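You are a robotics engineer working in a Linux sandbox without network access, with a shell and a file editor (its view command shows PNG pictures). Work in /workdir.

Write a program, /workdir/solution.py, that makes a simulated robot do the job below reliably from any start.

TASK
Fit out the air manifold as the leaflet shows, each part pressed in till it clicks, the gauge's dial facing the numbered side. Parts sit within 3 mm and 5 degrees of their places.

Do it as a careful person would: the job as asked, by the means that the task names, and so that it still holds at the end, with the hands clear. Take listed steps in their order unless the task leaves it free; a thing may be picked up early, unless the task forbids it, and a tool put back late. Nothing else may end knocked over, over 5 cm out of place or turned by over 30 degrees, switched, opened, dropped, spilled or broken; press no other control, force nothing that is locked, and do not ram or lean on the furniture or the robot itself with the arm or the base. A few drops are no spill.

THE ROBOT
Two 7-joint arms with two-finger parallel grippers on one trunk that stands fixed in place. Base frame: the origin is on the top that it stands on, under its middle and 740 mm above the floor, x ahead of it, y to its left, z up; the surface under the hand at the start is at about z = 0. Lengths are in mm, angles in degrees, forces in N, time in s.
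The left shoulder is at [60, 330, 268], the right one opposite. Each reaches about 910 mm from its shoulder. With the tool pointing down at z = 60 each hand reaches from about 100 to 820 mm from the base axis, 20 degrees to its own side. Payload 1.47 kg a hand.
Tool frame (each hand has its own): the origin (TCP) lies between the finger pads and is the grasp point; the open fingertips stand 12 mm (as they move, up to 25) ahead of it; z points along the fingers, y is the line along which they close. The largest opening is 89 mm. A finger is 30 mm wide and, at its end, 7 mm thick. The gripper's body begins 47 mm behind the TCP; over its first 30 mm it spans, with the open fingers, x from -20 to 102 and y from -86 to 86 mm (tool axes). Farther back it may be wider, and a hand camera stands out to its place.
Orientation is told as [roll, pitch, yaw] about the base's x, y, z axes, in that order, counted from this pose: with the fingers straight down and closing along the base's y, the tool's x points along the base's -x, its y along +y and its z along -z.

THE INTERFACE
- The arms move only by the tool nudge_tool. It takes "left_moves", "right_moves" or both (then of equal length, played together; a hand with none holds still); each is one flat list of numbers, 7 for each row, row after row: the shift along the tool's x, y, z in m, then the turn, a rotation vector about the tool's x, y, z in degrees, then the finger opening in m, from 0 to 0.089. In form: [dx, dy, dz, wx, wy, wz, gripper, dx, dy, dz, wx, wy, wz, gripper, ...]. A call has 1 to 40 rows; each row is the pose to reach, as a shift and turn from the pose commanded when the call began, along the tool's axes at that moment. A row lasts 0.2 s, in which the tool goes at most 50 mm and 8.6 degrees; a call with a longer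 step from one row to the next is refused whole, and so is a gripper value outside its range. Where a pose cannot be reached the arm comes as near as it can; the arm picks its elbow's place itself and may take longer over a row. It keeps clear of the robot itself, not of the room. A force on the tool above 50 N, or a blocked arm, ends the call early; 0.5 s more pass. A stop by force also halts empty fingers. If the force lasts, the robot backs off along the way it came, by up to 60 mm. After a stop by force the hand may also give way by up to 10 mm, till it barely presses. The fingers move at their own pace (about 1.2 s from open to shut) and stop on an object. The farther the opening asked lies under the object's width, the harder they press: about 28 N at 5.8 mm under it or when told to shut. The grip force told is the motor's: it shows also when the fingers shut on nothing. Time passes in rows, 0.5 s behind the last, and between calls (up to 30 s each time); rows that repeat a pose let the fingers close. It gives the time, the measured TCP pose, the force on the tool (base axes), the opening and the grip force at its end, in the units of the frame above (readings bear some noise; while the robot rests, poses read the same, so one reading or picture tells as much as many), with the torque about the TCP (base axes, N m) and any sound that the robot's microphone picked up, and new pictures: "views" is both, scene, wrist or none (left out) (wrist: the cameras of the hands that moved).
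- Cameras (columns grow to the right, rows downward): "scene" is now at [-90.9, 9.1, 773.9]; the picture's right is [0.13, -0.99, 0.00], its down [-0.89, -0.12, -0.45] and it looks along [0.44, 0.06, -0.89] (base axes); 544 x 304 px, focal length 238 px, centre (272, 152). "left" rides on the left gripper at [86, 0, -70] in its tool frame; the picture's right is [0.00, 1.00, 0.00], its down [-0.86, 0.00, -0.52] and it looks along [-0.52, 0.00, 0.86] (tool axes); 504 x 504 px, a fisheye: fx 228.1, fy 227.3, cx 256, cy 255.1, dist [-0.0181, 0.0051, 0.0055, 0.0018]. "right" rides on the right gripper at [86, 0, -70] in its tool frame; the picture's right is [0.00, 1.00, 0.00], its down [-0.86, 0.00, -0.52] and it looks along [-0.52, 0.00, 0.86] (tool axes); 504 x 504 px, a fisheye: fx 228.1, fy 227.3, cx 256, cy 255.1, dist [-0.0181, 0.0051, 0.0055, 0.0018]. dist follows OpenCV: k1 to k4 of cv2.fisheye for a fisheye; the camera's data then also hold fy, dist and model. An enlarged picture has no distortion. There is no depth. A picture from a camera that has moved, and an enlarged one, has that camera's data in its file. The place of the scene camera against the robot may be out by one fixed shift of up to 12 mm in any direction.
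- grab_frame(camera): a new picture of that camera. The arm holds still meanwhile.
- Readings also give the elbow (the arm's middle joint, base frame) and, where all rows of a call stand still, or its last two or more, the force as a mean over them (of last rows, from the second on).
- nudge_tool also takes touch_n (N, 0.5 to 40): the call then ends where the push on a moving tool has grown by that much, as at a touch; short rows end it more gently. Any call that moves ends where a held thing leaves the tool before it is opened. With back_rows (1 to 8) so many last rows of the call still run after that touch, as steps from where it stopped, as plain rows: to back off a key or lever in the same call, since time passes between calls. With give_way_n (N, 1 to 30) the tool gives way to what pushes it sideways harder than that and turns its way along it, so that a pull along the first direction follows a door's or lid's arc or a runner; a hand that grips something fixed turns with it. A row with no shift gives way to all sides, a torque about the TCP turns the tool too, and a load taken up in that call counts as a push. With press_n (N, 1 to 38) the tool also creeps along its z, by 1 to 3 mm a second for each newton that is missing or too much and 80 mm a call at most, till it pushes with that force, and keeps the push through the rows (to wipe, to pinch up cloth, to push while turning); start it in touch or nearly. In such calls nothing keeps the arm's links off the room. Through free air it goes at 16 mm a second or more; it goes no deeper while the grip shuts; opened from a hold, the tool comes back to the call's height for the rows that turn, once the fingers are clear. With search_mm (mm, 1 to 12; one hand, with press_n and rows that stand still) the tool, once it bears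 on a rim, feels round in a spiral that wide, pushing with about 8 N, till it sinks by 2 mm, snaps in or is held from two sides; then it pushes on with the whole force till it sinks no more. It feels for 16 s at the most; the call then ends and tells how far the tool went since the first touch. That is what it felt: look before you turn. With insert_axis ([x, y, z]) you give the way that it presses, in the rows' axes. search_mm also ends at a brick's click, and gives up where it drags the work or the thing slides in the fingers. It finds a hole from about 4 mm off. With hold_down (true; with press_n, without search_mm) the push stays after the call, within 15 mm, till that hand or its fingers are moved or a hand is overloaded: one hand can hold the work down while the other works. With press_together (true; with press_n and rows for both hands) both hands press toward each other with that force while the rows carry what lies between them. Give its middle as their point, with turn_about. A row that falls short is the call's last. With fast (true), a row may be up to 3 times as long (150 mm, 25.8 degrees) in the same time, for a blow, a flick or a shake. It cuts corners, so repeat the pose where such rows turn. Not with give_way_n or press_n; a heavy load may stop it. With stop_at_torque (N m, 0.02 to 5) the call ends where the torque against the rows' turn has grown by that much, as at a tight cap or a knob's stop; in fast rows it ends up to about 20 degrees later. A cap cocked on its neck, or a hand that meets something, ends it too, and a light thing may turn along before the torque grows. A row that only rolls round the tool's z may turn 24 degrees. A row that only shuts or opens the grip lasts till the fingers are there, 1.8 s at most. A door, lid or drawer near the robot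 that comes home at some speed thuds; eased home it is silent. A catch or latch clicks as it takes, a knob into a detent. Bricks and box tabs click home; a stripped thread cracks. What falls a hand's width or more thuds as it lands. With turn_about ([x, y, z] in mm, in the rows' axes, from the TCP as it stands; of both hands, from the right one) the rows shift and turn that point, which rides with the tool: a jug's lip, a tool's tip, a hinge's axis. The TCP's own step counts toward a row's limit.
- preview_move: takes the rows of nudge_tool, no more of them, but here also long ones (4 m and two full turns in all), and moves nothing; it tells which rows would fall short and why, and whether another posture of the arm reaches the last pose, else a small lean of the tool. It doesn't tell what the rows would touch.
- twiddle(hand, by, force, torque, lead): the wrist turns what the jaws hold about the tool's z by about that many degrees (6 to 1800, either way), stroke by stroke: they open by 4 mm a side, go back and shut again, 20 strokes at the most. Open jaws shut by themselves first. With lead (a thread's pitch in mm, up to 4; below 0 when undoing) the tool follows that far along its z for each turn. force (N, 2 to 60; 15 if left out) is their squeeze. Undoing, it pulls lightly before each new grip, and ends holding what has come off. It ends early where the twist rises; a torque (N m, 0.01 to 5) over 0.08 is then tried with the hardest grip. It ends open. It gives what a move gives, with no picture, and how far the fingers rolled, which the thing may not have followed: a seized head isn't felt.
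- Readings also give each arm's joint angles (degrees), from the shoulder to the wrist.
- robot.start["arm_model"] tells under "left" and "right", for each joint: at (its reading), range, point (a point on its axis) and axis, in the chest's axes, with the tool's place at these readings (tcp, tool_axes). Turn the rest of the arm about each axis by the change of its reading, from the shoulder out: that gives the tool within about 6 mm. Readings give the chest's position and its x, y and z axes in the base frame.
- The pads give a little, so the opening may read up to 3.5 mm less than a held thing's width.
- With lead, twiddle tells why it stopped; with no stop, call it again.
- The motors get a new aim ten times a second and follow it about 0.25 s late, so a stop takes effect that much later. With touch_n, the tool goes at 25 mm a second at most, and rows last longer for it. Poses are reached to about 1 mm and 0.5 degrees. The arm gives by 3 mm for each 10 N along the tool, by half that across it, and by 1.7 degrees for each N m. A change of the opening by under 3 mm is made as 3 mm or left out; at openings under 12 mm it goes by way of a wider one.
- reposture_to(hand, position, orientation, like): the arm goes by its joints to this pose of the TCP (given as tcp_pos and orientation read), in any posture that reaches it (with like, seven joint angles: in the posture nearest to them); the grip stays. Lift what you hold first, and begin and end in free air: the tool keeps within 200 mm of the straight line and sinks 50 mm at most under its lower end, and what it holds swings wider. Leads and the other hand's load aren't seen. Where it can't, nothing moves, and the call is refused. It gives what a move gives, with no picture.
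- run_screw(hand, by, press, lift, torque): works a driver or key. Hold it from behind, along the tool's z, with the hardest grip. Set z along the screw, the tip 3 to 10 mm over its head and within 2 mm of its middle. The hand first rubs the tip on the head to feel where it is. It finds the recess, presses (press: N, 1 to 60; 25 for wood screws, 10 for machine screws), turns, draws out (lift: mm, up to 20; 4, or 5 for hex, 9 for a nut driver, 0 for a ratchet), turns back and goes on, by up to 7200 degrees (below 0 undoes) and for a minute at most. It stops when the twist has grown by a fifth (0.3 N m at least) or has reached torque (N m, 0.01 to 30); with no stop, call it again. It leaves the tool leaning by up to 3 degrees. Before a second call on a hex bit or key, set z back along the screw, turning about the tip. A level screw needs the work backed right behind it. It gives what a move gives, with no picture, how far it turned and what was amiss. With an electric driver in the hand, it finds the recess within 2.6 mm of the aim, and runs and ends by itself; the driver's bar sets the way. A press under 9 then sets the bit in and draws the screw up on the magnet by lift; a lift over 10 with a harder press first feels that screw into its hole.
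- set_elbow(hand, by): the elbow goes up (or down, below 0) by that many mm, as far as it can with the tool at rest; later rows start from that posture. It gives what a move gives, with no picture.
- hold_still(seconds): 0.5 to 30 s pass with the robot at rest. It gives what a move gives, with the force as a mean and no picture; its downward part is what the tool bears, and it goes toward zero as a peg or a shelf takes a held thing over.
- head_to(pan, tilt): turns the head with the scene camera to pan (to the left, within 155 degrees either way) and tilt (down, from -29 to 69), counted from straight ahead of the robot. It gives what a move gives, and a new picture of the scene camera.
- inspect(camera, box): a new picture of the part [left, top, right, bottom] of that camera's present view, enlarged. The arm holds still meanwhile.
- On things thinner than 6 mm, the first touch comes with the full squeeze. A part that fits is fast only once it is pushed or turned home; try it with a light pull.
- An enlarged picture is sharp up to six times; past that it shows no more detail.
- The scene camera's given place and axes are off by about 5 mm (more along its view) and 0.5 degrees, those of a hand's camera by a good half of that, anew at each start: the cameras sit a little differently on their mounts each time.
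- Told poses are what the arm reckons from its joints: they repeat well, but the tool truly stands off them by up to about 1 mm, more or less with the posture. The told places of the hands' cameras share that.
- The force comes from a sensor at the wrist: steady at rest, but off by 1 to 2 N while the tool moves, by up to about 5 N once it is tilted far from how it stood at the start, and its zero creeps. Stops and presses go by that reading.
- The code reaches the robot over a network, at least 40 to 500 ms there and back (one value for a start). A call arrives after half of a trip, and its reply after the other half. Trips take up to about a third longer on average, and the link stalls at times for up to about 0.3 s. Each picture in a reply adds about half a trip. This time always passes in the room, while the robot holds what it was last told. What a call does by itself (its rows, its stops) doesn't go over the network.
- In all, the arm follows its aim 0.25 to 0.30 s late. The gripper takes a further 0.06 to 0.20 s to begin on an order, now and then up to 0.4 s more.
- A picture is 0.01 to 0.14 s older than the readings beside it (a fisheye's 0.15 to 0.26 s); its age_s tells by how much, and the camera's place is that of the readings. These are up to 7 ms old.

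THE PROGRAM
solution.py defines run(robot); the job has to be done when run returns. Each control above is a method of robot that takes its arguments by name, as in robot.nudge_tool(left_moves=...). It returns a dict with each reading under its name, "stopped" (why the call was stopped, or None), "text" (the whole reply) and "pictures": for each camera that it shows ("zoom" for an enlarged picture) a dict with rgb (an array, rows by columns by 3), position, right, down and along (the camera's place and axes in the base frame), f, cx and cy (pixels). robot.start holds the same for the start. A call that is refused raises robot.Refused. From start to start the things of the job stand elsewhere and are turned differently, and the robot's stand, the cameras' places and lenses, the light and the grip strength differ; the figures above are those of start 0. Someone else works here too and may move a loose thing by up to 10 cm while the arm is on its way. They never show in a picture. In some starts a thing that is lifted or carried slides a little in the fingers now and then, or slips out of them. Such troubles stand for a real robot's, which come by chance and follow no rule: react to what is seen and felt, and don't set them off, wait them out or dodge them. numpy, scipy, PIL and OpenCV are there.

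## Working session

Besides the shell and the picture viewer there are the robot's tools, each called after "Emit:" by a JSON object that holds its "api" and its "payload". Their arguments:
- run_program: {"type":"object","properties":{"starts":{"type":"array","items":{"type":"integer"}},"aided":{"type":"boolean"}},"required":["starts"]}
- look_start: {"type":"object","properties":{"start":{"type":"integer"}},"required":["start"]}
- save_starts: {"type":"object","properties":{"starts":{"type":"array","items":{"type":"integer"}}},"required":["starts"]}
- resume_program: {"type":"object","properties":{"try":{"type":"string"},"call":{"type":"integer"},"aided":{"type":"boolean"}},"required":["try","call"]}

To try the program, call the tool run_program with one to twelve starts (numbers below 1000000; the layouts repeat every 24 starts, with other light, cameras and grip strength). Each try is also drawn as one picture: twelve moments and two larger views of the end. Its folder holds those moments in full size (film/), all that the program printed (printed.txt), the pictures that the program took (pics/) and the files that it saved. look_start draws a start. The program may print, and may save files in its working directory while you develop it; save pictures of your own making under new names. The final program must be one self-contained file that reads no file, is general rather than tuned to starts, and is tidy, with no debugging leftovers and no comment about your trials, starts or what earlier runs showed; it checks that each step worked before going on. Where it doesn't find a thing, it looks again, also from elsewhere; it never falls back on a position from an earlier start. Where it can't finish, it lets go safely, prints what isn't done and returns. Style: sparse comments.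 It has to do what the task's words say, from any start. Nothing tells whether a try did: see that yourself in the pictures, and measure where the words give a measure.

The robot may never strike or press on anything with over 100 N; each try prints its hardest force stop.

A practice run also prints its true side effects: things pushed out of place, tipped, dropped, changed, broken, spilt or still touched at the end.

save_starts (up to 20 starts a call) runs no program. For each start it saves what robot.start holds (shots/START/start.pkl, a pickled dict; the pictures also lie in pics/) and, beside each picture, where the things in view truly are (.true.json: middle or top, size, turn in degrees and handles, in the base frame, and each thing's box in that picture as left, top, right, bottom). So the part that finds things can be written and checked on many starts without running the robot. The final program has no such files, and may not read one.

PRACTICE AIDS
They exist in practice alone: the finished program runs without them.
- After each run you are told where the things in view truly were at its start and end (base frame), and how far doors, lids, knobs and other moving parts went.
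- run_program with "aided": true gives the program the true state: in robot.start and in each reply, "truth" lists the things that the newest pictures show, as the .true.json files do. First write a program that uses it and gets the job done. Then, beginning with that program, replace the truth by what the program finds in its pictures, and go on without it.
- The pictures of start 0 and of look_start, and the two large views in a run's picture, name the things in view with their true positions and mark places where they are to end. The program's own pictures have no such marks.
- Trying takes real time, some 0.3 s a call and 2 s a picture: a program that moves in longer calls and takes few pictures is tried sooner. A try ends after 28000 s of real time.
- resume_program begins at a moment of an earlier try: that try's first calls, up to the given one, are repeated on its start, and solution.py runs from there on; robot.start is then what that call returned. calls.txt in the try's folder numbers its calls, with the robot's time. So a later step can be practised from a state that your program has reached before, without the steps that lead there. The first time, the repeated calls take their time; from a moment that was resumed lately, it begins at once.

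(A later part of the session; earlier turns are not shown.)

View /tmp/b.png

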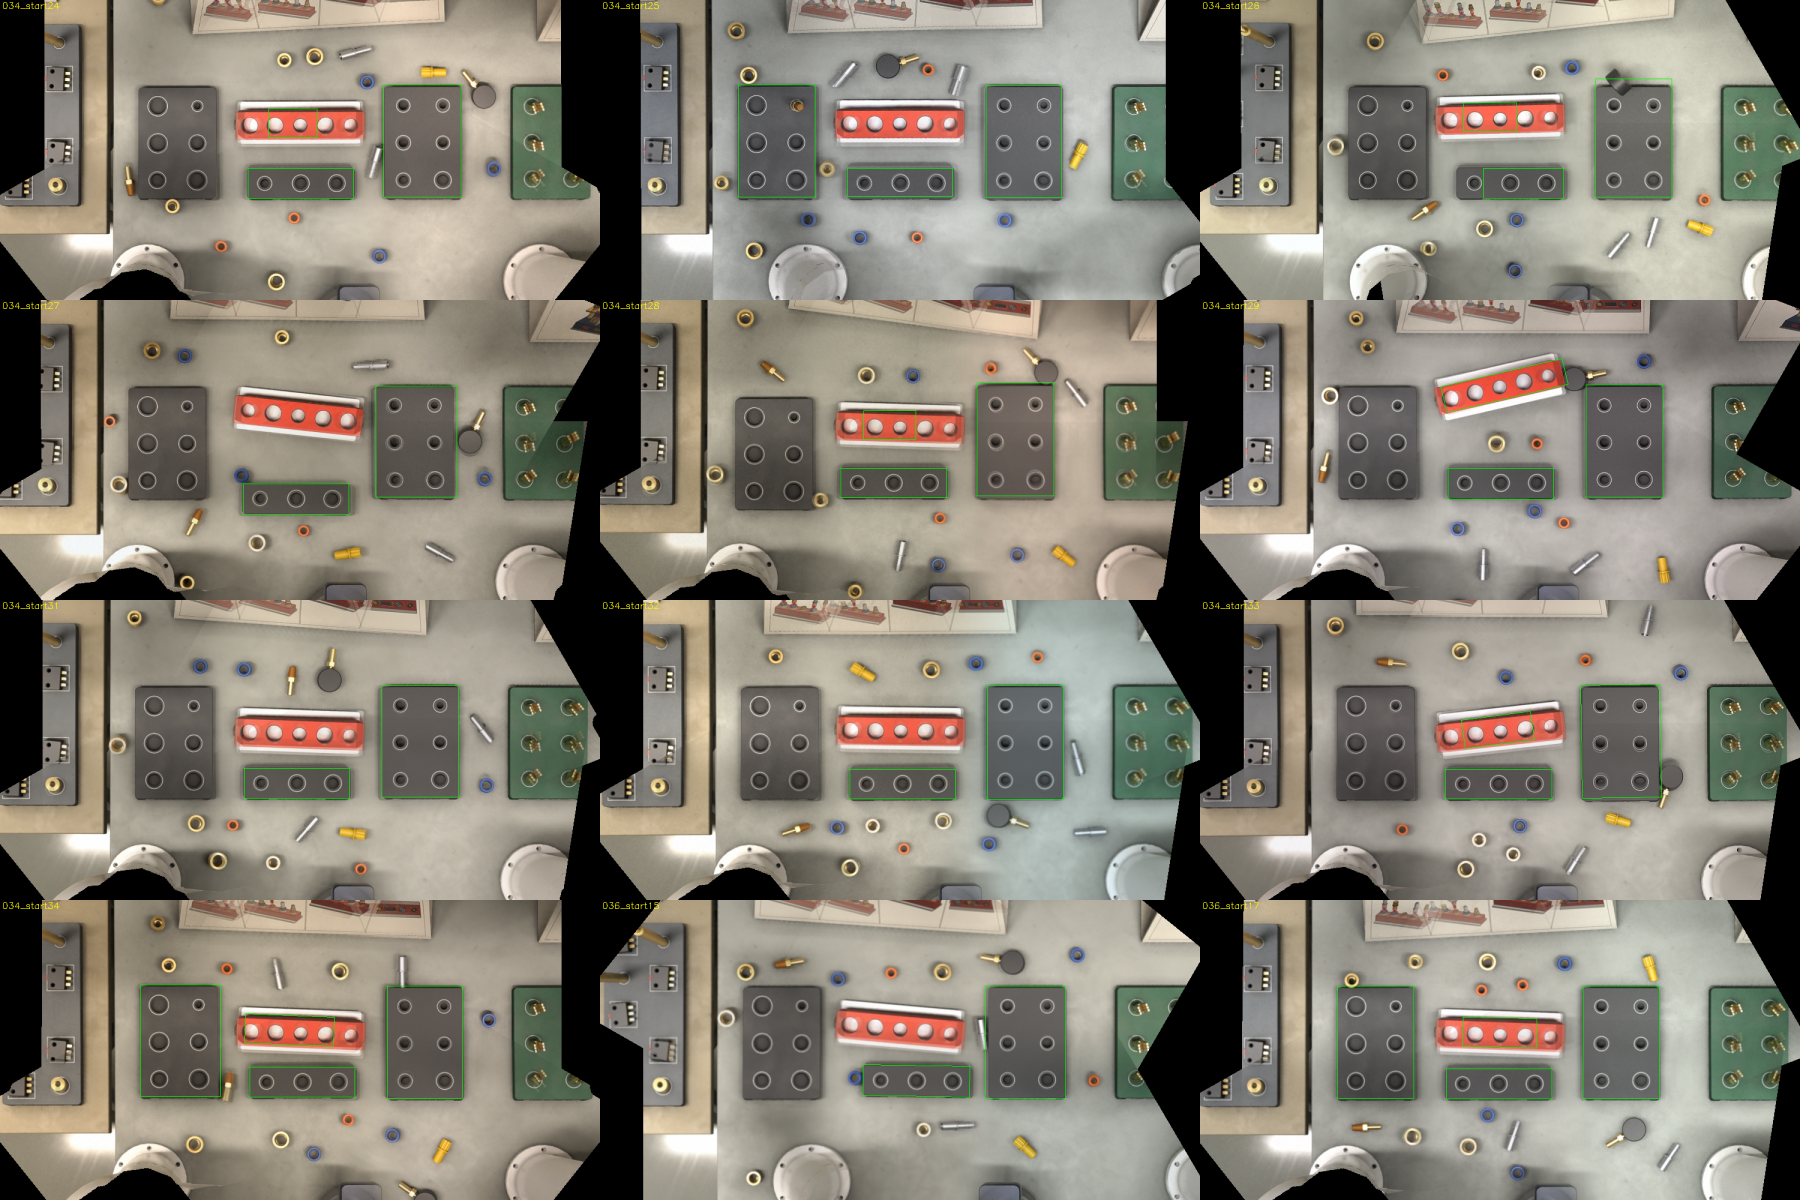

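```bash
cd /workdir; wc -l src/*.py; cat src/a_geom.py src/b_body.py src/c_shape.py
```

```text
   158 src/a_geom.py
   155 src/b_body.py
   211 src/c_shape.py
   209 src/d_view.py
   217 src/d_wfind.py
   222 src/d_xroom.py
   336 src/e_hand.py
   651 src/f_job.py
  2159 total
"""Fits out the air manifold as its leaflet shows: cartridges, collets, plugs, then the gauge."""
import copy
import heapq
from collections import namedtuple
from contextlib import contextmanager, suppress

import cv2
import numpy as np
from scipy.optimize import least_squares
from scipy.spatial import cKDTree
from scipy.spatial.transform import Rotation

HANDS = ("left", "right")
EX, EY, EZ = np.eye(3)
DOWN = np.diag([-1.0, 1.0, -1.0])


class Trouble(Exception):
    """A step did not work; the caller looks again or gives up."""


class Refusal(Trouble):
    """The robot would not carry out a call."""


class Lost(Trouble):
    """A held part is gone from the fingers."""

    def __init__(self, text, place):
        super().__init__(text)
        self.place = place


class Moved(Trouble):
    """The block is no longer where it was measured."""


# A picture that shows too little may also fail in the arithmetic.
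FAILURES = (Trouble, ArithmeticError, LookupError, ValueError, cv2.error)


@contextmanager
def excused():
    """Lets one of several attempts fail, unless it lost a part."""
    try:
        yield
    except Lost:
        raise
    except Trouble:
        log("   excused:", traceback.format_exc(0).strip()[-110:])  #DEV
        pass


# ---------------------------------------------------------------- geometry

def unit(v):
    v = np.asarray(v, float)
    return v / (np.linalg.norm(v, axis=-1, keepdims=True) + 1e-12)


def norm(v):
    return np.linalg.norm(v, axis=-1)


def turn(vector):
    return Rotation.from_rotvec(np.asarray(vector, float), degrees=True).as_matrix()


def turn_vector(R):
    return Rotation.from_matrix(R).as_rotvec(degrees=True)


def angle(a, b):
    return np.degrees(np.arccos(np.clip(np.sum(unit(a) * unit(b), -1), -1, 1)))


def pose(p=(0, 0, 0), R=np.eye(3)):
    T = np.eye(4)
    T[:3, :3], T[:3, 3] = R, p
    return T


def inverse(T):
    return pose(-T[:3, :3].T @ T[:3, 3], T[:3, :3].T)


def apply(T, points):
    return np.asarray(points, float) @ np.swapaxes(T[..., :3, :3], -1, -2) + (
        T[:3, 3] if T.ndim == 2 else T[..., None, :3, 3])


def shifted(T, offset):
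    return pose(T[:3, 3] + offset, T[:3, :3])


def axes(z, x):
    z = unit(z)
    x = unit(x - z * np.dot(x, z))
    return np.column_stack([x, np.cross(z, x), z])


def heading(degrees):
    a = np.radians(degrees)
    return np.stack([np.cos(a), np.sin(a), np.zeros_like(a)], -1)


def yaw_of(v):
    return float(np.degrees(np.arctan2(v[1], v[0])))


def tool_down(yaw, tilt=0.0):
    return turn(EZ * yaw) @ DOWN @ turn(EY * tilt)


def swing(a, b):
    """The shortest turn from one direction to another."""
    return turn(unit(np.cross(a, b)) * angle(a, b))


class Box:
    """A box whose edges along its own z are rounded, so that it also serves as a cylinder."""

    def __init__(self, T, half, radius=0.0, margin=0.0):
        self.T, self.half, self.radius, self.margin = T, np.array(half, float), radius, margin
        extent = np.abs(T[:3, :3]) @ self.half + margin
        self.low, self.high = T[:3, 3] - extent, T[:3, 3] + extent

    def distance(self, points):
        d = np.abs((points - self.T[:3, 3]) @ self.T[:3, :3]) - self.half
        x, y = d[..., 0] + self.radius, d[..., 1] + self.radius
        side = np.hypot(np.maximum(x, 0), np.maximum(y, 0)) + np.minimum(np.maximum(x, y), 0) - self.radius
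        z = d[..., 2]
        outside = np.hypot(np.maximum(side, 0), np.maximum(z, 0))
        return outside + np.minimum(np.maximum(side, z), 0) - self.margin


def slab(T, half_x, half_y, low, high, radius=0.0, margin=0.0):
    return Box(T @ pose((0, 0, (low + high) / 2)), (half_x, half_y, (high - low) / 2), radius, margin)


def rod(T, radius, low, high, margin=0.0):
    return slab(T, radius, radius, low, high, radius, margin)


def box_gap(spheres, boxes, far=30.0):
    """The least distance, up to `far`, from each set of spheres to the boxes."""
    flat = spheres.reshape(-1, 4)
    low, high = flat[:, :3] - flat[:, 3:] - far, flat[:, :3] + flat[:, 3:] + far
    lowest, highest = low.min(0), high.max(0)
    gap = np.full(len(flat), far)
    for box in boxes:
        if (box.high > lowest).all() and (box.low < highest).all():
            near = np.flatnonzero(low[:, 2] < box.high[2])
            near = near[(low[near, :2] < box.high[:2]).all(1) & (high[near] > box.low).all(1)]
            gap[near] = np.minimum(gap[near], box.distance(flat[near, :3]) - flat[near, 3])
    return gap.reshape(spheres.shape[:-1]).min(-1)


# ---------------------------------------------------------------- the robot's body

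def chain(radius, count, a, b, end_radius=None):
    return np.linspace((*a, radius), (*b, end_radius or radius), count)


def carried(T, spheres):
    return np.concatenate([apply(T, spheres[:, :3]), np.broadcast_to(spheres[:, 3:], (len(T), len(spheres), 1))], -1)


def sphere_gap(A, B):
    centres = (A[..., :3] ** 2).sum(-1)[..., None] + (B[..., :3] ** 2).sum(-1)[:, None] \
        - 2 * A[..., :3] @ B[..., :3].transpose(0, 2, 1)
    return (np.sqrt(np.maximum(centres, 0)) - A[..., 3:] - B[:, None, :, 3]).min((1, 2))


# Spheres (x, y, z, radius) on links 1 to 6 of the right arm, from its shoulder, all joints at zero.
LINKS = [
    np.vstack([chain(48, 2, (0, 0, -80), (0, 0, -40)), chain(50, 3, (0, -8, 0), (0, 50, 0))]),
    np.vstack([chain(50, 4, (0, 78, -5), (0, 78, 105)), chain(47, 2, (0, 40, 105), (0, 0, 105)),
               chain(43, 2, (0, 0, 145), (0, 0, 185))]),
    np.vstack([chain(44, 3, (0, 0, 220), (52, 0, 293)), chain(44, 2, (52, 32, 293), (52, -40, 293))]),
    np.vstack([chain(45, 4, (52, -78, 293), (-25, -78, 405)), chain(45, 2, (-25, -40, 405), (-25, 0, 405)),
               chain(41, 1, (-25, 0, 450), (-25, 0, 450))]),
    np.vstack([chain(41, 2, (-25, 0, 485), (-25, 0, 520)), chain(34, 3, (-25, -35, 560), (-25, -50, 630))]),
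    np.vstack([chain(40, 2, (-25, -42, 635), (-25, 18, 635)), chain(42, 2, (-63, 0, 635), (-101, 0, 630)),
               chain(40, 2, (-101, 0, 670), (-101, 0, 710))]),
]
# Spheres on the gripper's body and camera, in the tool frame.
PALM = np.vstack(
    [chain(r, 3, (0, r - 52, z), (0, 52 - r, z)) for r, z in ((29, -73), (33, -100), (37, -128))]
    + [chain(12, 4, (x, -38, -56), (x, 38, -56)) for x in (-14, 14)]
    + [chain(20, 2, (-42, 0, -88), (-42, 0, -102)), chain(9, 4, (42, 0, -110), (72, 0, -86)),
       [(86, 0, -74, 25)], chain(13, 2, (0, -42, -163), (0, 42, -163))])
CAMERA = pose((86, 0, -70), turn(EY * -31.15) @ turn(EZ * 90))
SIGHT = turn(EY * -15) @ EZ  # from the camera, the middle of what the fingers leave free
PAD = 15.0  # half the width of a finger
YIELD = 0.5  # the most that the arm gives along the tool, in mm for each newton
Plan = namedtuple("Plan", "cost way q")


def tip_depth(opening):
    """How far the fingertips stand ahead of the TCP: the linkage swings on a 55 mm arm."""
    return np.sqrt(55.0 ** 2 - (opening / 2 - 9) ** 2) - 30.2


def finger_spheres(opening):
    y, z = opening / 2, tip_depth(opening)
    one = np.vstack(
        [chain(0.5, 7, (-13.5, y + dy, z - 0.5), (13.5, y + dy, z - 0.5)) for dy in (0.5, 6.5)]
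        + [chain(3.5, 5, (-11.5, y + 3.5, z - dz), (11.5, y + 3.5, z - dz)) for dz in (5, 13, 23, 35)]
        + [chain(6, 3, (0, y + 6, z - 14), (0, y + 7, z - 36)),
           chain(14, 3, (0, y + 10, z - 50), (0, y + 29, z - 76))])
    return np.vstack([one, one * (1, -1, 1, 1)])


class Arm:
    """Kinematics of one arm, for many postures at once."""

    def __init__(self, model, chest):
        self.low, self.high = np.array(model["range"], float).T
        self._set_joints(apply(chest, model["point"]), unit(model["axis"]) @ chest[:3, :3].T)
        self.tool = chest @ pose(model["tcp"], axes(model["tool_axes"][2], np.array(model["tool_axes"][0])))
        frames = self.frames(-np.array([model["at"]], float))[0]
        self.tool = frames[6] @ self.tool
        self._set_joints(np.array([apply(F, p) for F, p in zip(frames, self.point)]),
                         np.einsum("jab,jb->ja", frames[:, :3, :3], self.axis))
        self.shoulder = self.point[1]
        self.links = [s * (1, self.axis[0, 2].round(), 1, 1) + (*self.shoulder, 0) for s in LINKS]
        self._sample_postures()

    def _set_joints(self, point, axis):
        self.point, self.axis = point, axis
        self.skew = np.cross(np.eye(3), axis[:, None, :])

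    def _sample_postures(self):
        Q = np.random.default_rng(0).uniform((-170, -95, -110, 15, -165, -70, 0), (170, 105, 110, 176, 165, 170, 0),
                                             (120000, 7))
        T = np.concatenate([self.frames(q)[:, 6] @ self.tool for q in np.split(Q, 40)])
        useful = (T[:, 0, 3] > -80) & (T[:, 2, 3] > -40) & (T[:, 2, 3] < 560)
        self.known, self.known_poses = Q[useful], T[useful]
        self.tree = cKDTree(self._key(self.known_poses))

    @staticmethod
    def _key(T):
        return np.hstack([T[:, :3, 3] - 120 * T[:, :3, 2], 130 * T[:, :3, 2]])

    def seeds(self, targets, count):
        """For each target the nearest sampled postures, their last joint turned to suit."""
        index = self.tree.query(self._key(targets), count)[1].reshape(len(targets), count)
        Q, R, x = self.known[index], self.known_poses[index, :3, :3], targets[:, None, :3, 0]
        roll = np.degrees(np.arctan2((x * R[..., 1]).sum(-1), (x * R[..., 0]).sum(-1)))
        Q[..., 6] = np.clip(roll * np.sign(self.axis[6] @ self.tool[:3, 2]), -160, 160)
        return Q

    def frames(self, Q):
        a = np.radians(Q)[..., None, None]
        R = np.eye(3) + np.sin(a) * self.skew + (1 - np.cos(a)) * (self.skew @ self.skew)
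        F = np.zeros((len(Q), 7, 4, 4))
        F[..., :3, :3], F[..., 3, 3] = R, 1
        F[..., :3, 3] = self.point - np.einsum("njab,jb->nja", R, self.point)
        for j in range(1, 7):
            F[:, j] = F[:, j - 1] @ F[:, j]
        return F

    def fk(self, q):
        return self.frames(np.array([q], float))[0, 6] @ self.tool

    def ik(self, targets, seeds, steps=40, spare=8.0):
        """Damped least squares from each seed; returns the postures and which of them arrived."""
        Q = np.array(seeds, float)
        targets = np.broadcast_to(targets, (len(Q), 4, 4))
        active = np.arange(len(Q))
        low, high = self.low + spare, self.high - spare
        for _ in range(steps):
            F = self.frames(Q[active])
            T, goal = F[:, 6] @ self.tool, targets[active]
            twist = Rotation.from_matrix(goal[:, :3, :3] @ T[:, :3, :3].transpose(0, 2, 1)).as_rotvec()
            error = np.hstack([goal[:, :3, 3] - T[:, :3, 3], 200 * twist])
            busy = norm(error) > 0.2
            active, F, T, error = active[busy], F[busy], T[busy], error[busy]
            if not len(active):
                break
            axis = np.einsum("njab,jb->nja", F[..., :3, :3], self.axis)
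            point = np.einsum("njab,jb->nja", F[..., :3, :3], self.point) + F[..., :3, 3]
            J = np.concatenate([np.cross(axis, T[:, None, :3, 3] - point), 200 * axis], -1)
            push = np.einsum("njk,nk->nj", J, error)
            J[((Q[active] <= low) & (push < 0)) | ((Q[active] >= high) & (push > 0))] = 0
            H = J.transpose(0, 2, 1) @ J + 100 * np.eye(6)
            step = np.degrees(J @ np.linalg.solve(H, error[..., None]))[..., 0]
            step *= np.minimum(1, 25 / (np.abs(step).max(1, keepdims=True) + 1e-9))
            Q[active] = np.clip(Q[active] + step, low, high)
        arrived = np.ones(len(Q), bool)
        arrived[active] = False
        return Q, arrived

    def link_spheres(self, F):
        return [carried(F[:, j], s) for j, s in enumerate(self.links)]


def trunk_boxes(arms):
    lean = pose((-10, 0, 110), turn(EY * -13.4))
    boxes = [rod(pose(), 50, 0, 90), slab(pose((-28, 0, 0)), 99, 31, 88, 112, 8), slab(lean, 27, 19, -10, 640),
             slab(pose((-115, 0, 0)), 60, 55, 720, 820)]
    for arm in arms:
        foot = pose((*arm.shoulder[:2], 0))
        boxes += [rod(foot, 47, 0, 200), rod(foot, 64, 0, 12), slab(shifted(foot, -70 * EX), 30, 28, 0, 65)]
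    return boxes


def keep_out_boxes(arms):
    """The space around the arms' feet that the robot's controller keeps the tools out of."""
    feet = [pose((*arm.shoulder[:2], 0)) for arm in arms]
    return [box for foot in feet
            for box in (rod(shifted(foot, 13 * EX), 0, 64, 64, 74), rod(shifted(foot, -5 * EX), 0, 125, 160, 60))]


# ---------------------------------------------------------------- the shapes of things

ANY, BRASS, BLUE, ORANGE, YELLOW, BRONZE, RED, STEEL, BLACK, PAPER = range(10)


def circle(radius, height, spacing):
    around = heading(np.linspace(0, 360, int(2 * np.pi * radius / spacing) + 4, endpoint=False))
    return radius * around + height * EZ, np.cross(EZ, around)


class Turned:
    """A body of revolution. Each corner of its outline is (radius, height, paint up to the next corner),
    with a last 0 where the corner shows only as part of the silhouette."""

    def __init__(self, *outline, T=np.eye(4)):
        self.T = T
        self.corners = np.array([c[:2] for c in outline], float)
        self.sides = np.roll(self.corners, -1, 0) - self.corners
        self.normals = unit(self.sides[:, ::-1] * (1, -1))
        rims = []
        for i, corner in enumerate(outline):
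            if corner[0]:
                points, along = circle(*corner[:2], 2.0)
                faces = [n[0] * np.cross(along, EZ) + n[1] * EZ for n in self.normals[[i - 1, i]]]
                rims.append((points, along, np.stack(faces, 1), np.full(len(points), len(corner) == 3)))
        self.rims = [np.concatenate(r) for r in zip(*rims)]
        spots = []
        for corner, side, normal, (_, _, paint, *_) in zip(self.corners, self.sides, self.normals, outline):
            count = int(round(norm(side) / 3.5))
            for share in (np.arange(count) + 0.5) / max(count, 1) if paint else ():
                points, along = circle(*corner + share * side, 3.5)
                spots.append(np.c_[points, normal[0] * np.cross(along, EZ) + normal[1] * EZ, [paint] * len(points)])
        self.spots = np.vstack(spots)
        tenths = np.round(self.corners * 10 + (0, 20)).astype(np.int32)
        section = cv2.fillPoly(np.zeros(tenths.max(0)[::-1] + 20, "u1"), [tenths], 1)
        self.solid = cv2.erode(section, np.ones((3, 3))) > 0

    def contains(self, points):
        row = np.clip(points[..., 2] * 10 + 20.5, 0, self.solid.shape[0] - 1).astype(int)
        return self.solid[row, np.minimum(norm(points[..., :2]) * 10 + 0.5, self.solid.shape[1] - 1).astype(int)]

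    def edges(self, eye):
        points, along, faces, crisp = self.rims
        shown = crisp | (np.einsum("nfk,nk->nf", faces, eye - points).prod(1) < 0)
        points, along = [points[shown]], [along[shown]]
        for (r, h), side, (out, up) in zip(self.corners, self.sides, self.normals):
            facing = (r - up / max(out, 1e-6) * (eye[2] - h)) / (norm(eye[:2]) + 1e-6)
            if out > 0.5 and abs(facing) < 1 and side[1] > 2:
                share = (np.arange(side[1] // 1.5) + 0.5)[:, None] / (side[1] // 1.5)
                for radial in heading(yaw_of(eye) + np.degrees(np.arccos(facing)) * np.array([1, -1])):
                    line = side[0] * radial + side[1] * EZ
                    points.append(r * radial + h * EZ + share * line)
                    along.append(np.tile(unit(line), (len(share), 1)))
        return np.vstack(points), np.vstack(along)


class Plate:
    """A box seen from above: the outline of its top face, and holes (x, y, radius) in it."""

    def __init__(self, half_x, half_y, height, paint, holes=(), spacing=4.0, T=np.eye(4)):
        self.T, self.box = T, slab(pose(), half_x, half_y, 0, height)
        rims = [(points + (x, y, 0), along) for x, y, r in holes for points, along in [circle(r, height, spacing / 2)]]
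        for along, across, length, offset in ((EX, EY, half_x, half_y), (EY, EX, half_y, half_x)):
            line = np.linspace(5 - length, length - 5, int(2 * length / spacing))[:, None] * along + height * EZ
            rims += [(line + s * offset * across, np.tile(along, (len(line), 1))) for s in (1, -1)]
        self.rims = [np.vstack(r) for r in zip(*rims)]
        grid = np.stack(np.meshgrid(*(np.linspace(4 - h, h - 4, int(h / spacing) + 2) for h in (half_x, half_y))), -1)
        grid = grid.reshape(-1, 2)
        for x, y, r in holes:
            grid = grid[norm(grid - (x, y)) > r + 2]
        self.spots = np.c_[grid, np.tile((height, 0, 0, 1, paint), (len(grid), 1))]

    def contains(self, points):
        return (np.abs(points - self.box.T[:3, 3]) < self.box.half - 0.2).all(-1)

    def edges(self, eye):
        return self.rims


Features = namedtuple("Features", "edges along spots paints")


def features(bodies, T, eye):
    """The edge points and the painted spots of the bodies that face the eye unhidden, in the base frame."""
    frames = [T @ body.T for body in bodies]
    edges, along, spots, paints = [], [], [], []
    for body, F in zip(bodies, frames):
        own_eye = apply(inverse(F), eye)
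        points, tangents = body.edges(own_eye)
        squarely = (unit(own_eye - body.spots[:, :3]) * body.spots[:, 3:6]).sum(1)
        facing = body.spots[squarely > np.where(body.spots[:, 6] == STEEL, 0.8 * squarely.max(), 0.35)]
        edges.append(apply(F, points))
        along.append(tangents @ F[:3, :3].T)
        spots.append(apply(F, facing[:, :3]))
        paints.append(facing[:, 6].astype(int))
    edges, along, spots, paints = map(np.concatenate, (edges, along, spots, paints))
    points = np.vstack([edges, spots])
    rays = points[:, None] + unit(eye - points)[:, None] * np.geomspace(0.6, 45, 16)[:, None]
    seen = ~np.any([body.contains(apply(inverse(F), rays)).any(1) for body, F in zip(bodies, frames)], 0)
    edge_seen, spot_seen = seen[:len(edges)], seen[len(edges):]
    return Features(edges[edge_seen], along[edge_seen], spots[spot_seen], paints[spot_seen])


def cartridge(r):
    return [Turned((r - 2.5, 0, ANY, 0), (r - 1.65, 0.7, BRASS), (r - 1.65, 2.8, ANY), (r - 1.65, 4.7, BRASS),
                   (r - 1.65, 8.2, ANY), (r - 1.65, 10.2, BRASS), (r - 1.65, 13.7, BRASS, 0), (r, 13.7, BRASS),
                   (r, 22.6, ANY), (r - 0.4, 23, BRASS, 0), (r - 3.75, 23, ANY), (r - 4.55, 21.9, BRASS),
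                   (r - 4.55, 13, ANY), (r - 6.65, 11.6, BRASS), (r - 6.65, 0, BRASS))]


def collet(r, paint):
    return [Turned((r - 3.2, 0, ANY, 0), (r - 2.3, 1.3, BRASS), (r - 2.3, 9.2, ANY, 0), (r, 9.2, paint),
                   (r, 16.2, ANY), (r - 0.8, 17, paint), (r - 3.3, 17, ANY), (r - 4.45, 15.8, paint),
                   (r - 4.45, 9, BRASS), (r - 4.45, 0, ANY))]


def lying(tilt, height, middle, roll=0):
    return pose((0, 0, height), turn(EY * tilt) @ turn(EZ * roll)) @ pose((0, 0, -middle))


class Kind:
    """One sort of part. Its origin is the foot of its stem, and its z points to its head.

    `solids` are (radius, from, to), the stem first. Taken from the head's end, the fingertips reach down to
    `hold` and close to `width`. `rests` are the ways it lies about, `upsets` those after a fall.
    `seat` is the height of its foot when fitted, and `mouth` that of the hole it goes into."""

    def __init__(self, name, bodies, paint, solids, hold, width, rests, upsets, seat, mouth):
        self.name, self.bodies, self.paint, self.solids = name, bodies, paint, solids
        self.hold, self.width, self.seat, self.mouth = hold, width, seat, mouth
        self.rests, self.upsets = rests, upsets
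        self.neck, self.length = solids[0][2], solids[-1][2]
        self.middle = EZ * self.length / 2
        self.sure = {STEEL: 0.33, BRONZE: 0.38}.get(paint, 0.44)  # the score from which a sighting is trusted
        self.skin = np.vstack([apply(body.T, np.vstack([body.rims[0], body.spots[:, :3]])) for body in bodies])

    def boxes(self, T):
        boxes = [rod(T, *solid) for solid in self.solids]
        return boxes[:-1] + [rod(T @ DIAL, 19.6, 0, 20)] if self is GAUGE else boxes


class Part:
    """A part seen on the table, or held: then `T` is its pose in the tool frame."""

    def __init__(self, kind, T, score=1.0):
        self.kind, self.T, self.score = kind, T, score
        self.spoiled, self.balked = [], []  # the grasps that failed, and the hands that did not get there
        self.use, self.resting = "move", True
        self.doubts = 0  # how often the last look before gripping did not confirm it
        self.taken = DOWN  # how the tool was turned when it took the part up

    def middle(self):
        return apply(self.T, self.kind.middle)

    def lowest(self):
        return apply(self.T, self.kind.skin)[:, 2].min()

    def spheres(self):
        along = [chain(r, 3, (0, 0, low + min(r, (high - low) / 2)), (0, 0, high - min(r, (high - low) / 2)))
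                 for r, low, high in self.kind.solids]
        return carried(self.T[None], np.vstack(along))[0]


def ring(name, bodies, paint, r, stem, neck, length, seat, mouth):
    solids = [(stem, 0, neck), (r, neck, length)]
    upsets = [lying(180, length / 2, length / 2), lying(83, r - 0.4, length / 2)]
    return Kind(name, bodies, paint, solids, neck + 0.5, 2 * r, [pose()], upsets, seat, mouth)


def plug(name, bodies, paint, solids, hold, width, rests, upsets=()):
    return Kind(name, bodies, paint, solids, hold, width, [*rests, pose((0, 0, 2))], list(upsets), 32, 55)


LARGE = ring("large cartridge", cartridge(14.05), BRASS, 14.05, 12.4, 13.7, 23, 24, 38)
SMALL = ring("small cartridge", cartridge(11.8), BRASS, 11.8, 10.15, 13.7, 23, 24, 38)
BLUE_COLLET = ring("blue collet", collet(11.75, BLUE), BLUE, 11.75, 9.5, 9.1, 17, 38, 47)
ORANGE_COLLET = ring("orange collet", collet(9.57, ORANGE), ORANGE, 9.57, 7.3, 9.1, 17, 38, 47)
HOSE_TAIL = plug("hose tail", [
    Turned((6, 0, ANY), (7, 0, STEEL), (7, 23.4, ANY), (9, 23.4, ANY), (9, 25, ANY), (5.6, 25, STEEL),
           (5.6, 39, ANY, 0), (6.4, 39, STEEL), (5.6, 45, ANY, 0), (6.4, 45, STEEL), (5.3, 51, ANY),
           (3.85, 51, ANY), (3.85, 24, ANY, 0), (6, 22, ANY, 0))],
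    STEEL, [(7, 0, 23), (9, 23, 25), (6.4, 25, 51)], 29, 12.5, [lying(96, 9, 25.5)])
STOPPER = plug("stopper", [
    Turned((0, 0, YELLOW), (5.9, 0, ANY), (7.1, 1.2, YELLOW, 0), (7.1, 23.2, YELLOW), (9.9, 23.2, YELLOW),
           (9.9, 26, ANY), (8.3, 26, YELLOW, 0), (8.3, 41, ANY, 0), (7.8, 42, YELLOW), (0, 42, ANY))],
    YELLOW, [(7, 0, 23), (9.9, 23, 26), (8.4, 26, 42)], 29, 16.8, [lying(83, 9.6, 21)], [lying(180, 21, 21)])
SILENCER = plug("silencer", [
    Turned((0, 0, BRASS), (4, 0, ANY), (5, 1, BRASS, 0), (5, 23, BRASS, 0), (8.6, 23, BRASS), (8.6, 31, ANY),
           (7.5, 31, BRONZE, 0), (5.5, 48, ANY), (4.5, 49, BRONZE, 0), (0, 49, ANY))],
    BRONZE, [(5, 0, 23), (9, 23, 31), (7.5, 31, 49)], 22, 16.5, [lying(90, 8, 24.5)])
# The gauge's dial faces along its y.
DIAL = pose((0, -9.7, 54.3), turn(EX * -90))
GAUGE = plug("gauge", [
    Turned((0, 0, BRASS), (4, 0, ANY), (5, 1, BRASS, 0), (5, 23, BRASS, 0), (7.5, 23, BRASS), (7.5, 31, ANY),
           (4, 31, BRASS, 0), (4, 36, ANY, 0), (0, 36, ANY)),
    Turned((0, 0, BLACK), (18.2, 0, ANY), (19.7, 1.5, BLACK), (19.7, 19.5, ANY), (17.5, 19.5, PAPER), (0, 19.5, ANY),
           T=DIAL)],
    BRASS, [(5, 0, 23), (8, 23, 35), (19.6, 35, 74)], 45, 20, [lying(90, 10, 37, -90), lying(90, 10, 37, 90)],
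    [lying(73, 15, 37), lying(73, 15, 37, 180)])
KINDS = (LARGE, SMALL, BLUE_COLLET, ORANGE_COLLET, HOSE_TAIL, STOPPER, SILENCER, GAUGE)

# The leaflet's steps: a kind of part and the number of its port.
STEPS = [(LARGE, 1), (LARGE, 2), (SMALL, 3), (LARGE, 4), (SMALL, 5),
         (BLUE_COLLET, 1), (BLUE_COLLET, 2), (ORANGE_COLLET, 3), (BLUE_COLLET, 4), (ORANGE_COLLET, 5),
         (HOSE_TAIL, 1), (STOPPER, 2), (HOSE_TAIL, 4), (SILENCER, 5), (GAUGE, 3)]

# The block's x runs from port 1 to port 5; its numbered side faces along -y.
PORTS, BLOCK_TOP = np.arange(-80.0, 81, 40), 38.0
BLOCK = [Plate(101.5, 21.8, BLOCK_TOP, RED, [(x, 0, r) for x, r in zip(PORTS, (13.5, 13.5, 11.4, 13.5, 11.4))])]
```

```bash
cd /workdir; cat src/d_xroom.py
```

```text
# ---------------------------------------------------------------- what is known of the room

def unmeasured_cards(y):
    """Boxes for any leaflets that may stand at the back of the table, within 2 m of this y."""
    return [slab(pose((1000, y, 0)), 520, 2000, 0, 160), slab(pose((1000, y, 0)), 470, 2000, 0, 280)]


class Room:
    CORNER = np.array([-150.0, -800.0, 0.0])

    def __init__(self):
        self.trunk, self.keep_out, self.walls, self.fitted, self.loose = [], [], [], [], []
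        self.cards = unmeasured_cards(0)
        self.block = self.middle = None
        self.first_views, self.first_parts, self.missed = [], [], []
        self.barred = []  # the tool poses that the controller would not go to
        self.clutter = np.ones((900, 2000), bool)  # the table in 1 mm cells: not known to be bare
        self.boards = np.zeros(self.clutter.shape, "u1")

    def port(self, number, height):
        """The pose of a part in a port; a gauge so placed faces the numbered side."""
        return self.block @ pose((PORTS[number - 1], 0, height), turn(EZ * 180))

    def block_bodies(self):
        bodies = list(BLOCK)
        for kind, number in self.fitted:
            for body in kind.bodies:
                bodies.append(copy.copy(body))
                bodies[-1].T = inverse(self.block) @ self.port(number, kind.seat) @ body.T
        return bodies

    def fixtures(self):
        boxes = self.trunk + self.cards + self.walls + [slab(pose((1210, 0, 0)), 500, 2000, 0, 2000)]
        if self.block is not None:
            boxes += [slab(self.block, 102, 22.5, 0, BLOCK_TOP), slab(self.block, 102, 36, 0, 5),
                      slab(self.block @ pose((-104, 0, 0)), 5, 9, 0, 28)]
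        return boxes + [box for kind, number in self.fitted for box in kind.boxes(self.port(number, kind.seat))]

    def things(self, but=None):
        parts = [part for part in self.loose if part is not but and part.score > 0.45]
        return self.fixtures() + self.keep_out + [box for part in parts for box in part.kind.boxes(part.T)]

    def boxes(self):
        """What a travelling arm stays out of: the known things, and a layer for all the others."""
        if self.middle is None:
            return self.fixtures() + [slab(pose(), 2000, 2000, -200, 115)]
        beside = [slab(pose((0, self.middle + side * 1430, 0)), 2000, 1000, 0, 115) for side in (1, -1)]
        return self.things() + beside + [slab(pose(), 2000, 2000, -200, 55)]

    def find(self, view, kind, middle, half, step, effort):
        """The parts of one kind that a view shows around a point of the table."""
        area = grid(half, half, step) + middle * (1, 1, 0)
        ground = np.c_[area + 3 * EZ, np.zeros(len(area))]
        area = area[(box_gap(ground[:, None], self.fixtures(), 5.0) > 1) & (area[:, 0] > -60)]
        area = area[view.sees(area + 9 * EZ)] if len(area) else area
        parts = spot(view, kind, area, step, effort) if len(area) else []
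        return [part for part in parts if part.resting or not self.foreign(part)]

    def foreign(self, part):
        """Whether something of this colour, and no part of the job, lay there from the start."""
        place = part.middle()
        if any(norm((place - p)[:2]) < 25 for p in self.first_parts):
            return False
        spots = apply(part.T, part.kind.skin)
        for view in self.first_views:
            if view.sees(spots).all():
                shrink, _, paints = view.maps(place, 2.0)
                if sample(paints[part.kind.paint], (view.project(spots)[None] + 0.5) / shrink - 0.5).mean() > 0.15:
                    return True
        return False

    def misses(self, part):
        """How often a close look has failed to find such a part at its place."""
        return sum(p.kind is part.kind and norm((p.middle() - part.middle())[:2]) < 25 for p in self.missed)

    def note_clutter(self, view, middle, half, but=None):
        edges = view.sharp_edges()
        if but:
            for _, low, high in but.kind.solids:
                skin = but.kind.skin[(but.kind.skin[:, 2] > low - 0.5) & (but.kind.skin[:, 2] < high + 0.5)]
                widened = apply(but.T, skin)[:, None] + 2.5 * heading(np.arange(0, 360, 45))
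                edges[view.outline(widened.reshape(-1, 3))] = 0
        cells = np.round(grid(half, half, 1) + middle * (1, 1, 0) - self.CORNER)
        cells = cells[((cells[:, :2] >= 0) & (cells[:, :2] < self.clutter.shape)).all(1)]
        cells = cells[view.sees(cells + self.CORNER + 9 * EZ)]
        column, row = view.project(cells + self.CORNER + 9 * EZ).round().astype(int).T
        width = max(1, int(round(0.8 / view.grain(middle))))
        edges = cv2.dilate(edges.astype("u1"), np.ones((width, width)))
        self.clutter[tuple(cells[:, :2].astype(int).T)] = edges[row, column]

    def note_boards(self):
        """Maps the kit boards: the broad rectangles that are dark in all the first views."""
        cells = np.dstack([*np.indices(self.boards.shape), np.full(self.boards.shape, BOARD)]) + self.CORNER
        lightest = np.full(self.boards.shape, -np.inf)
        for view in self.first_views:
            pixels, light = view.project(cells), view.shade[..., 1]
            light = sample(light - np.percentile(light[view.usable > 0], 65), pixels)
            lightest = np.where(sample(view.usable, pixels) > 0.9, np.maximum(lightest, light), lightest)
        dark = (np.isfinite(lightest) & (lightest < -0.4)).astype("u1")
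        cv2.drawContours(dark, cv2.findContours(dark, cv2.RETR_EXTERNAL, cv2.CHAIN_APPROX_SIMPLE)[0], -1, 1, -1)
        dark = cv2.morphologyEx(dark, cv2.MORPH_OPEN, cv2.getStructuringElement(cv2.MORPH_ELLIPSE, (43, 43)))
        for outline in cv2.findContours(dark, cv2.RETR_EXTERNAL, cv2.CHAIN_APPROX_SIMPLE)[0]:
            middle, size, turned = cv2.minAreaRect(outline)
            if cv2.contourArea(outline) > 0.87 * np.prod(size):
                corners = cv2.boxPoints((middle, np.subtract(size, 2), turned))
                cv2.fillConvexPoly(self.boards, corners.round().astype(np.int32), 1)

    def mark_clutter(self, place, half):
        x, y = np.round(place - self.CORNER)[:2].astype(int)
        self.clutter[max(0, x - half):x + half, max(0, y - half):y + half] = True

    def elbow_room(self, points):
        """How far each point is, seen from above, from anything that lies on the table."""
        free = cv2.distanceTransform(1 - (self.clutter | self.boards), cv2.DIST_L2, 5)
        cells = np.clip(np.round(points - self.CORNER)[..., :2], 0, np.subtract(free.shape, 1)).astype(int)
        return free[cells[..., 0], cells[..., 1]]


# ---------------------------------------------------------------- grasps

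# `use` is "head" for a hold that can insert the part, "stem" for one that can hand it over, else "move".
Grasp = namedtuple("Grasp", "T width opening use cost")


def centred(kind, T, width):
    """A part's pose in the tool frame once the pads have closed on it."""
    axis = T[:3, 2]
    if abs(axis[1]) > 0.8:
        return shifted(T, -apply(T, kind.middle)[1] * EY)
    held = np.array([0, 0, tip_depth(width) - 6])
    pivot = T[:3, 3] + axis * np.clip((held - T[:3, 3]) @ axis, 0, kind.length)
    R = swing(axis, axis * (1, 0, 1))
    if kind is GAUGE and abs(T[1, 1]) > 0.8:
        R = swing(R @ T[:3, 1], EY * np.sign(T[1, 1])) @ R
    elif kind is GAUGE and width > 30:
        pivot, R = apply(T @ DIAL, 10 * EZ), np.eye(3)
    return pose(pivot * (1, 0, 1) + R @ (T[:3, 3] - pivot), R @ T[:3, :3])


def grasp_at(tip, R, width, use, cost, floor=2.0):
    """Grasps with the middle of the fingertips at `tip`, raised to keep their corners off the table."""
    grasps = []
    for gap, extra in ((5.0, 0.0), (2.5, 1.5)):
        sag = PAD * abs(R[2, 0]) + (width / 2 + gap + 7) * abs(R[2, 1])
        raised = tip + EZ * max(0.0, floor + sag - tip[2])
        grasps.append(Grasp(pose(raised - tip_depth(width) * R[:, 2], R), width, width + 2 * gap, use, cost + extra))
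    return grasps


def end_grasps(part):
    """Holds along the axis of a part that stands on one of its ends."""
    kind, T = part.kind, part.T
    upright = T[2, 2] > 0
    depth, width = (kind.hold, kind.width) if upright else (min(kind.neck - 2, 15), 2 * kind.solids[0][0])
    down = -T[:3, 2] * np.sign(T[2, 2])
    rolls = (0, 180) if kind is GAUGE else range(0, 360, 15)
    grasps = []
    for roll in rolls:
        R = axes(down, T[:3, :3] @ heading(roll))
        for aside, tilt, higher in ((0, 0, 0), (4, 0, 0), (-4, 0, 0), (9, 0, 0), (-9, 0, 0), (0, 0, 3.5),
                                    (0, 15, 0), (0, -15, 0), (0, 30, 0), (0, -30, 0), (3, 43, 0), (5, 52, 0)):
            use = ("head" if upright else "stem") if abs(aside) < 5 and not tilt and angle(down, -EZ) < 8 else "move"
            tip = apply(T, EZ * depth) + aside * R[:, 0] - higher * down
            grasps += grasp_at(tip, R @ turn(EY * tilt), width, use, abs(aside) / 2 + abs(tilt) / 6 + 2 * higher)
    return grasps


def side_grasps(part):
    """Holds from above on a part that lies on its side."""
    kind, T = part.kind, part.T
    (stem, _, neck), (head, _, length) = kind.solids[0], kind.solids[-1]
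    thickest = max(r for r, _, _ in kind.solids)
    reach = min(neck - 4, kind.hold - 4)
    holds = [(reach - PAD, 0, 2 * stem, "stem", 0), (reach - PAD - 5, 0, 2 * stem, "stem", 3)]
    if kind is GAUGE and abs(T[2, 1]) > 0.7:
        holds += [(54.5, yaw, 39.2, "move", 0) for yaw in range(-45, 46, 15)]
    elif kind is GAUGE:
        holds += [(54.5, 0, kind.width, "move", 0)]
    else:
        holds += [(length / 2, 0, 2 * thickest, "move", 0), (length + 3, 0, 2 * head, "move", 2)]
        holds += [(length / 2, 90, length, "move", 3)]
    grasps = []
    for height, yaw, width, use, cost in holds:
        middle = apply(T, EZ * height)
        for flip in (0, 180):
            level = axes(-EZ, heading(yaw_of(T[:3, 2]) + yaw + flip))
            for tilt, lean, aside in ((0, 0, 0), (12, 0, 0), (-12, 0, 0), (0, 14, 0), (0, -14, 0), (0, 0, 9),
                                      (0, 0, -9), (30, 0, 0), (-30, 0, 0), (43, 0, 0), (52, 0, 0), (30, 14, 0),
                                      (30, -14, 0)):
                R = level @ turn(EY * tilt) @ turn(EX * lean)
                towards_camera = T[:3, 2] @ R[:, 0] > 0 > T[:3, 2] @ R[:, 2] + 0.05
                if (not aside or yaw == 90 or width > 30) and (use == "move" or abs(tilt) < 20 and not towards_camera):
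                    deep = apply(T, EZ * np.clip(height, 0, length))[2] - middle[2] - (2.5 if width > 30 else 6.5)
                    tip = middle - deep * R[:, 2] + aside * R[:, 0]
                    grasps += grasp_at(tip, R, width, use, cost + abs(tilt) / 4 + abs(lean) / 3 + abs(aside) / 4)
    return grasps


def free_grasps(part, room, seen):
    """The grasps that keep clear of the room, with what they risk added to their cost."""
    grasps = end_grasps(part) if abs(part.T[2, 2]) > 0.75 else side_grasps(part)
    poses = np.array([g.T for g in grasps])
    fingers = np.array([apply(g.T, finger_spheres(g.opening)[:, :3]) for g in grasps])
    fingers = np.dstack([fingers, np.broadcast_to(finger_spheres(0)[:, 3], fingers.shape[:2])])
    things = room.things(part)
    finger_gap = box_gap(fingers, things, 4.0)
    palm_gap = np.minimum(box_gap(carried(poses, PALM), things + [slab(pose(), 2000, 2000, -200, 24)], 25.0),
                          box_gap(carried(poses @ pose((0, 0, -40)), PALM), things, 25.0))
    risk = np.maximum(0, 1 - finger_gap / 4) * 8 + np.maximum(0, 1 - palm_gap / 25) ** 2 * 12
    if seen:
        between = [(x, y) for x in np.linspace(-14, 14, 11) for y in np.linspace(-0.5, 0.5, 11)]
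        swept = np.array([apply(g.T, [(x, y * g.opening, tip_depth(g.opening)) for x, y in between]) for g in grasps])
        swept = np.concatenate([fingers, np.dstack([swept, np.zeros(swept.shape[:2])])], 1)
        above = np.maximum(0, swept[..., 2] - BOARD)
        room_left = np.hypot(room.elbow_room(swept[..., :3]), 2 * above) - swept[..., 3]
        risk += np.clip(1 - room_left.min(1) / 5, 0, 2) * 6 + np.minimum((room_left < 1).sum(1), 40) * 1.5
    for T in part.spoiled:
        unlike = (norm(poses[:, :3, 3] - T[:3, 3]) / 5) ** 2 + (1 - np.abs(poses[:, :3, 1] @ T[:3, 1])) * 25
        risk += 25 * np.exp(-unlike)
    return [g._replace(cost=g.cost + r) for g, r, a, b in zip(grasps, risk, finger_gap, palm_gap) if a > 0 and b > 5]
```

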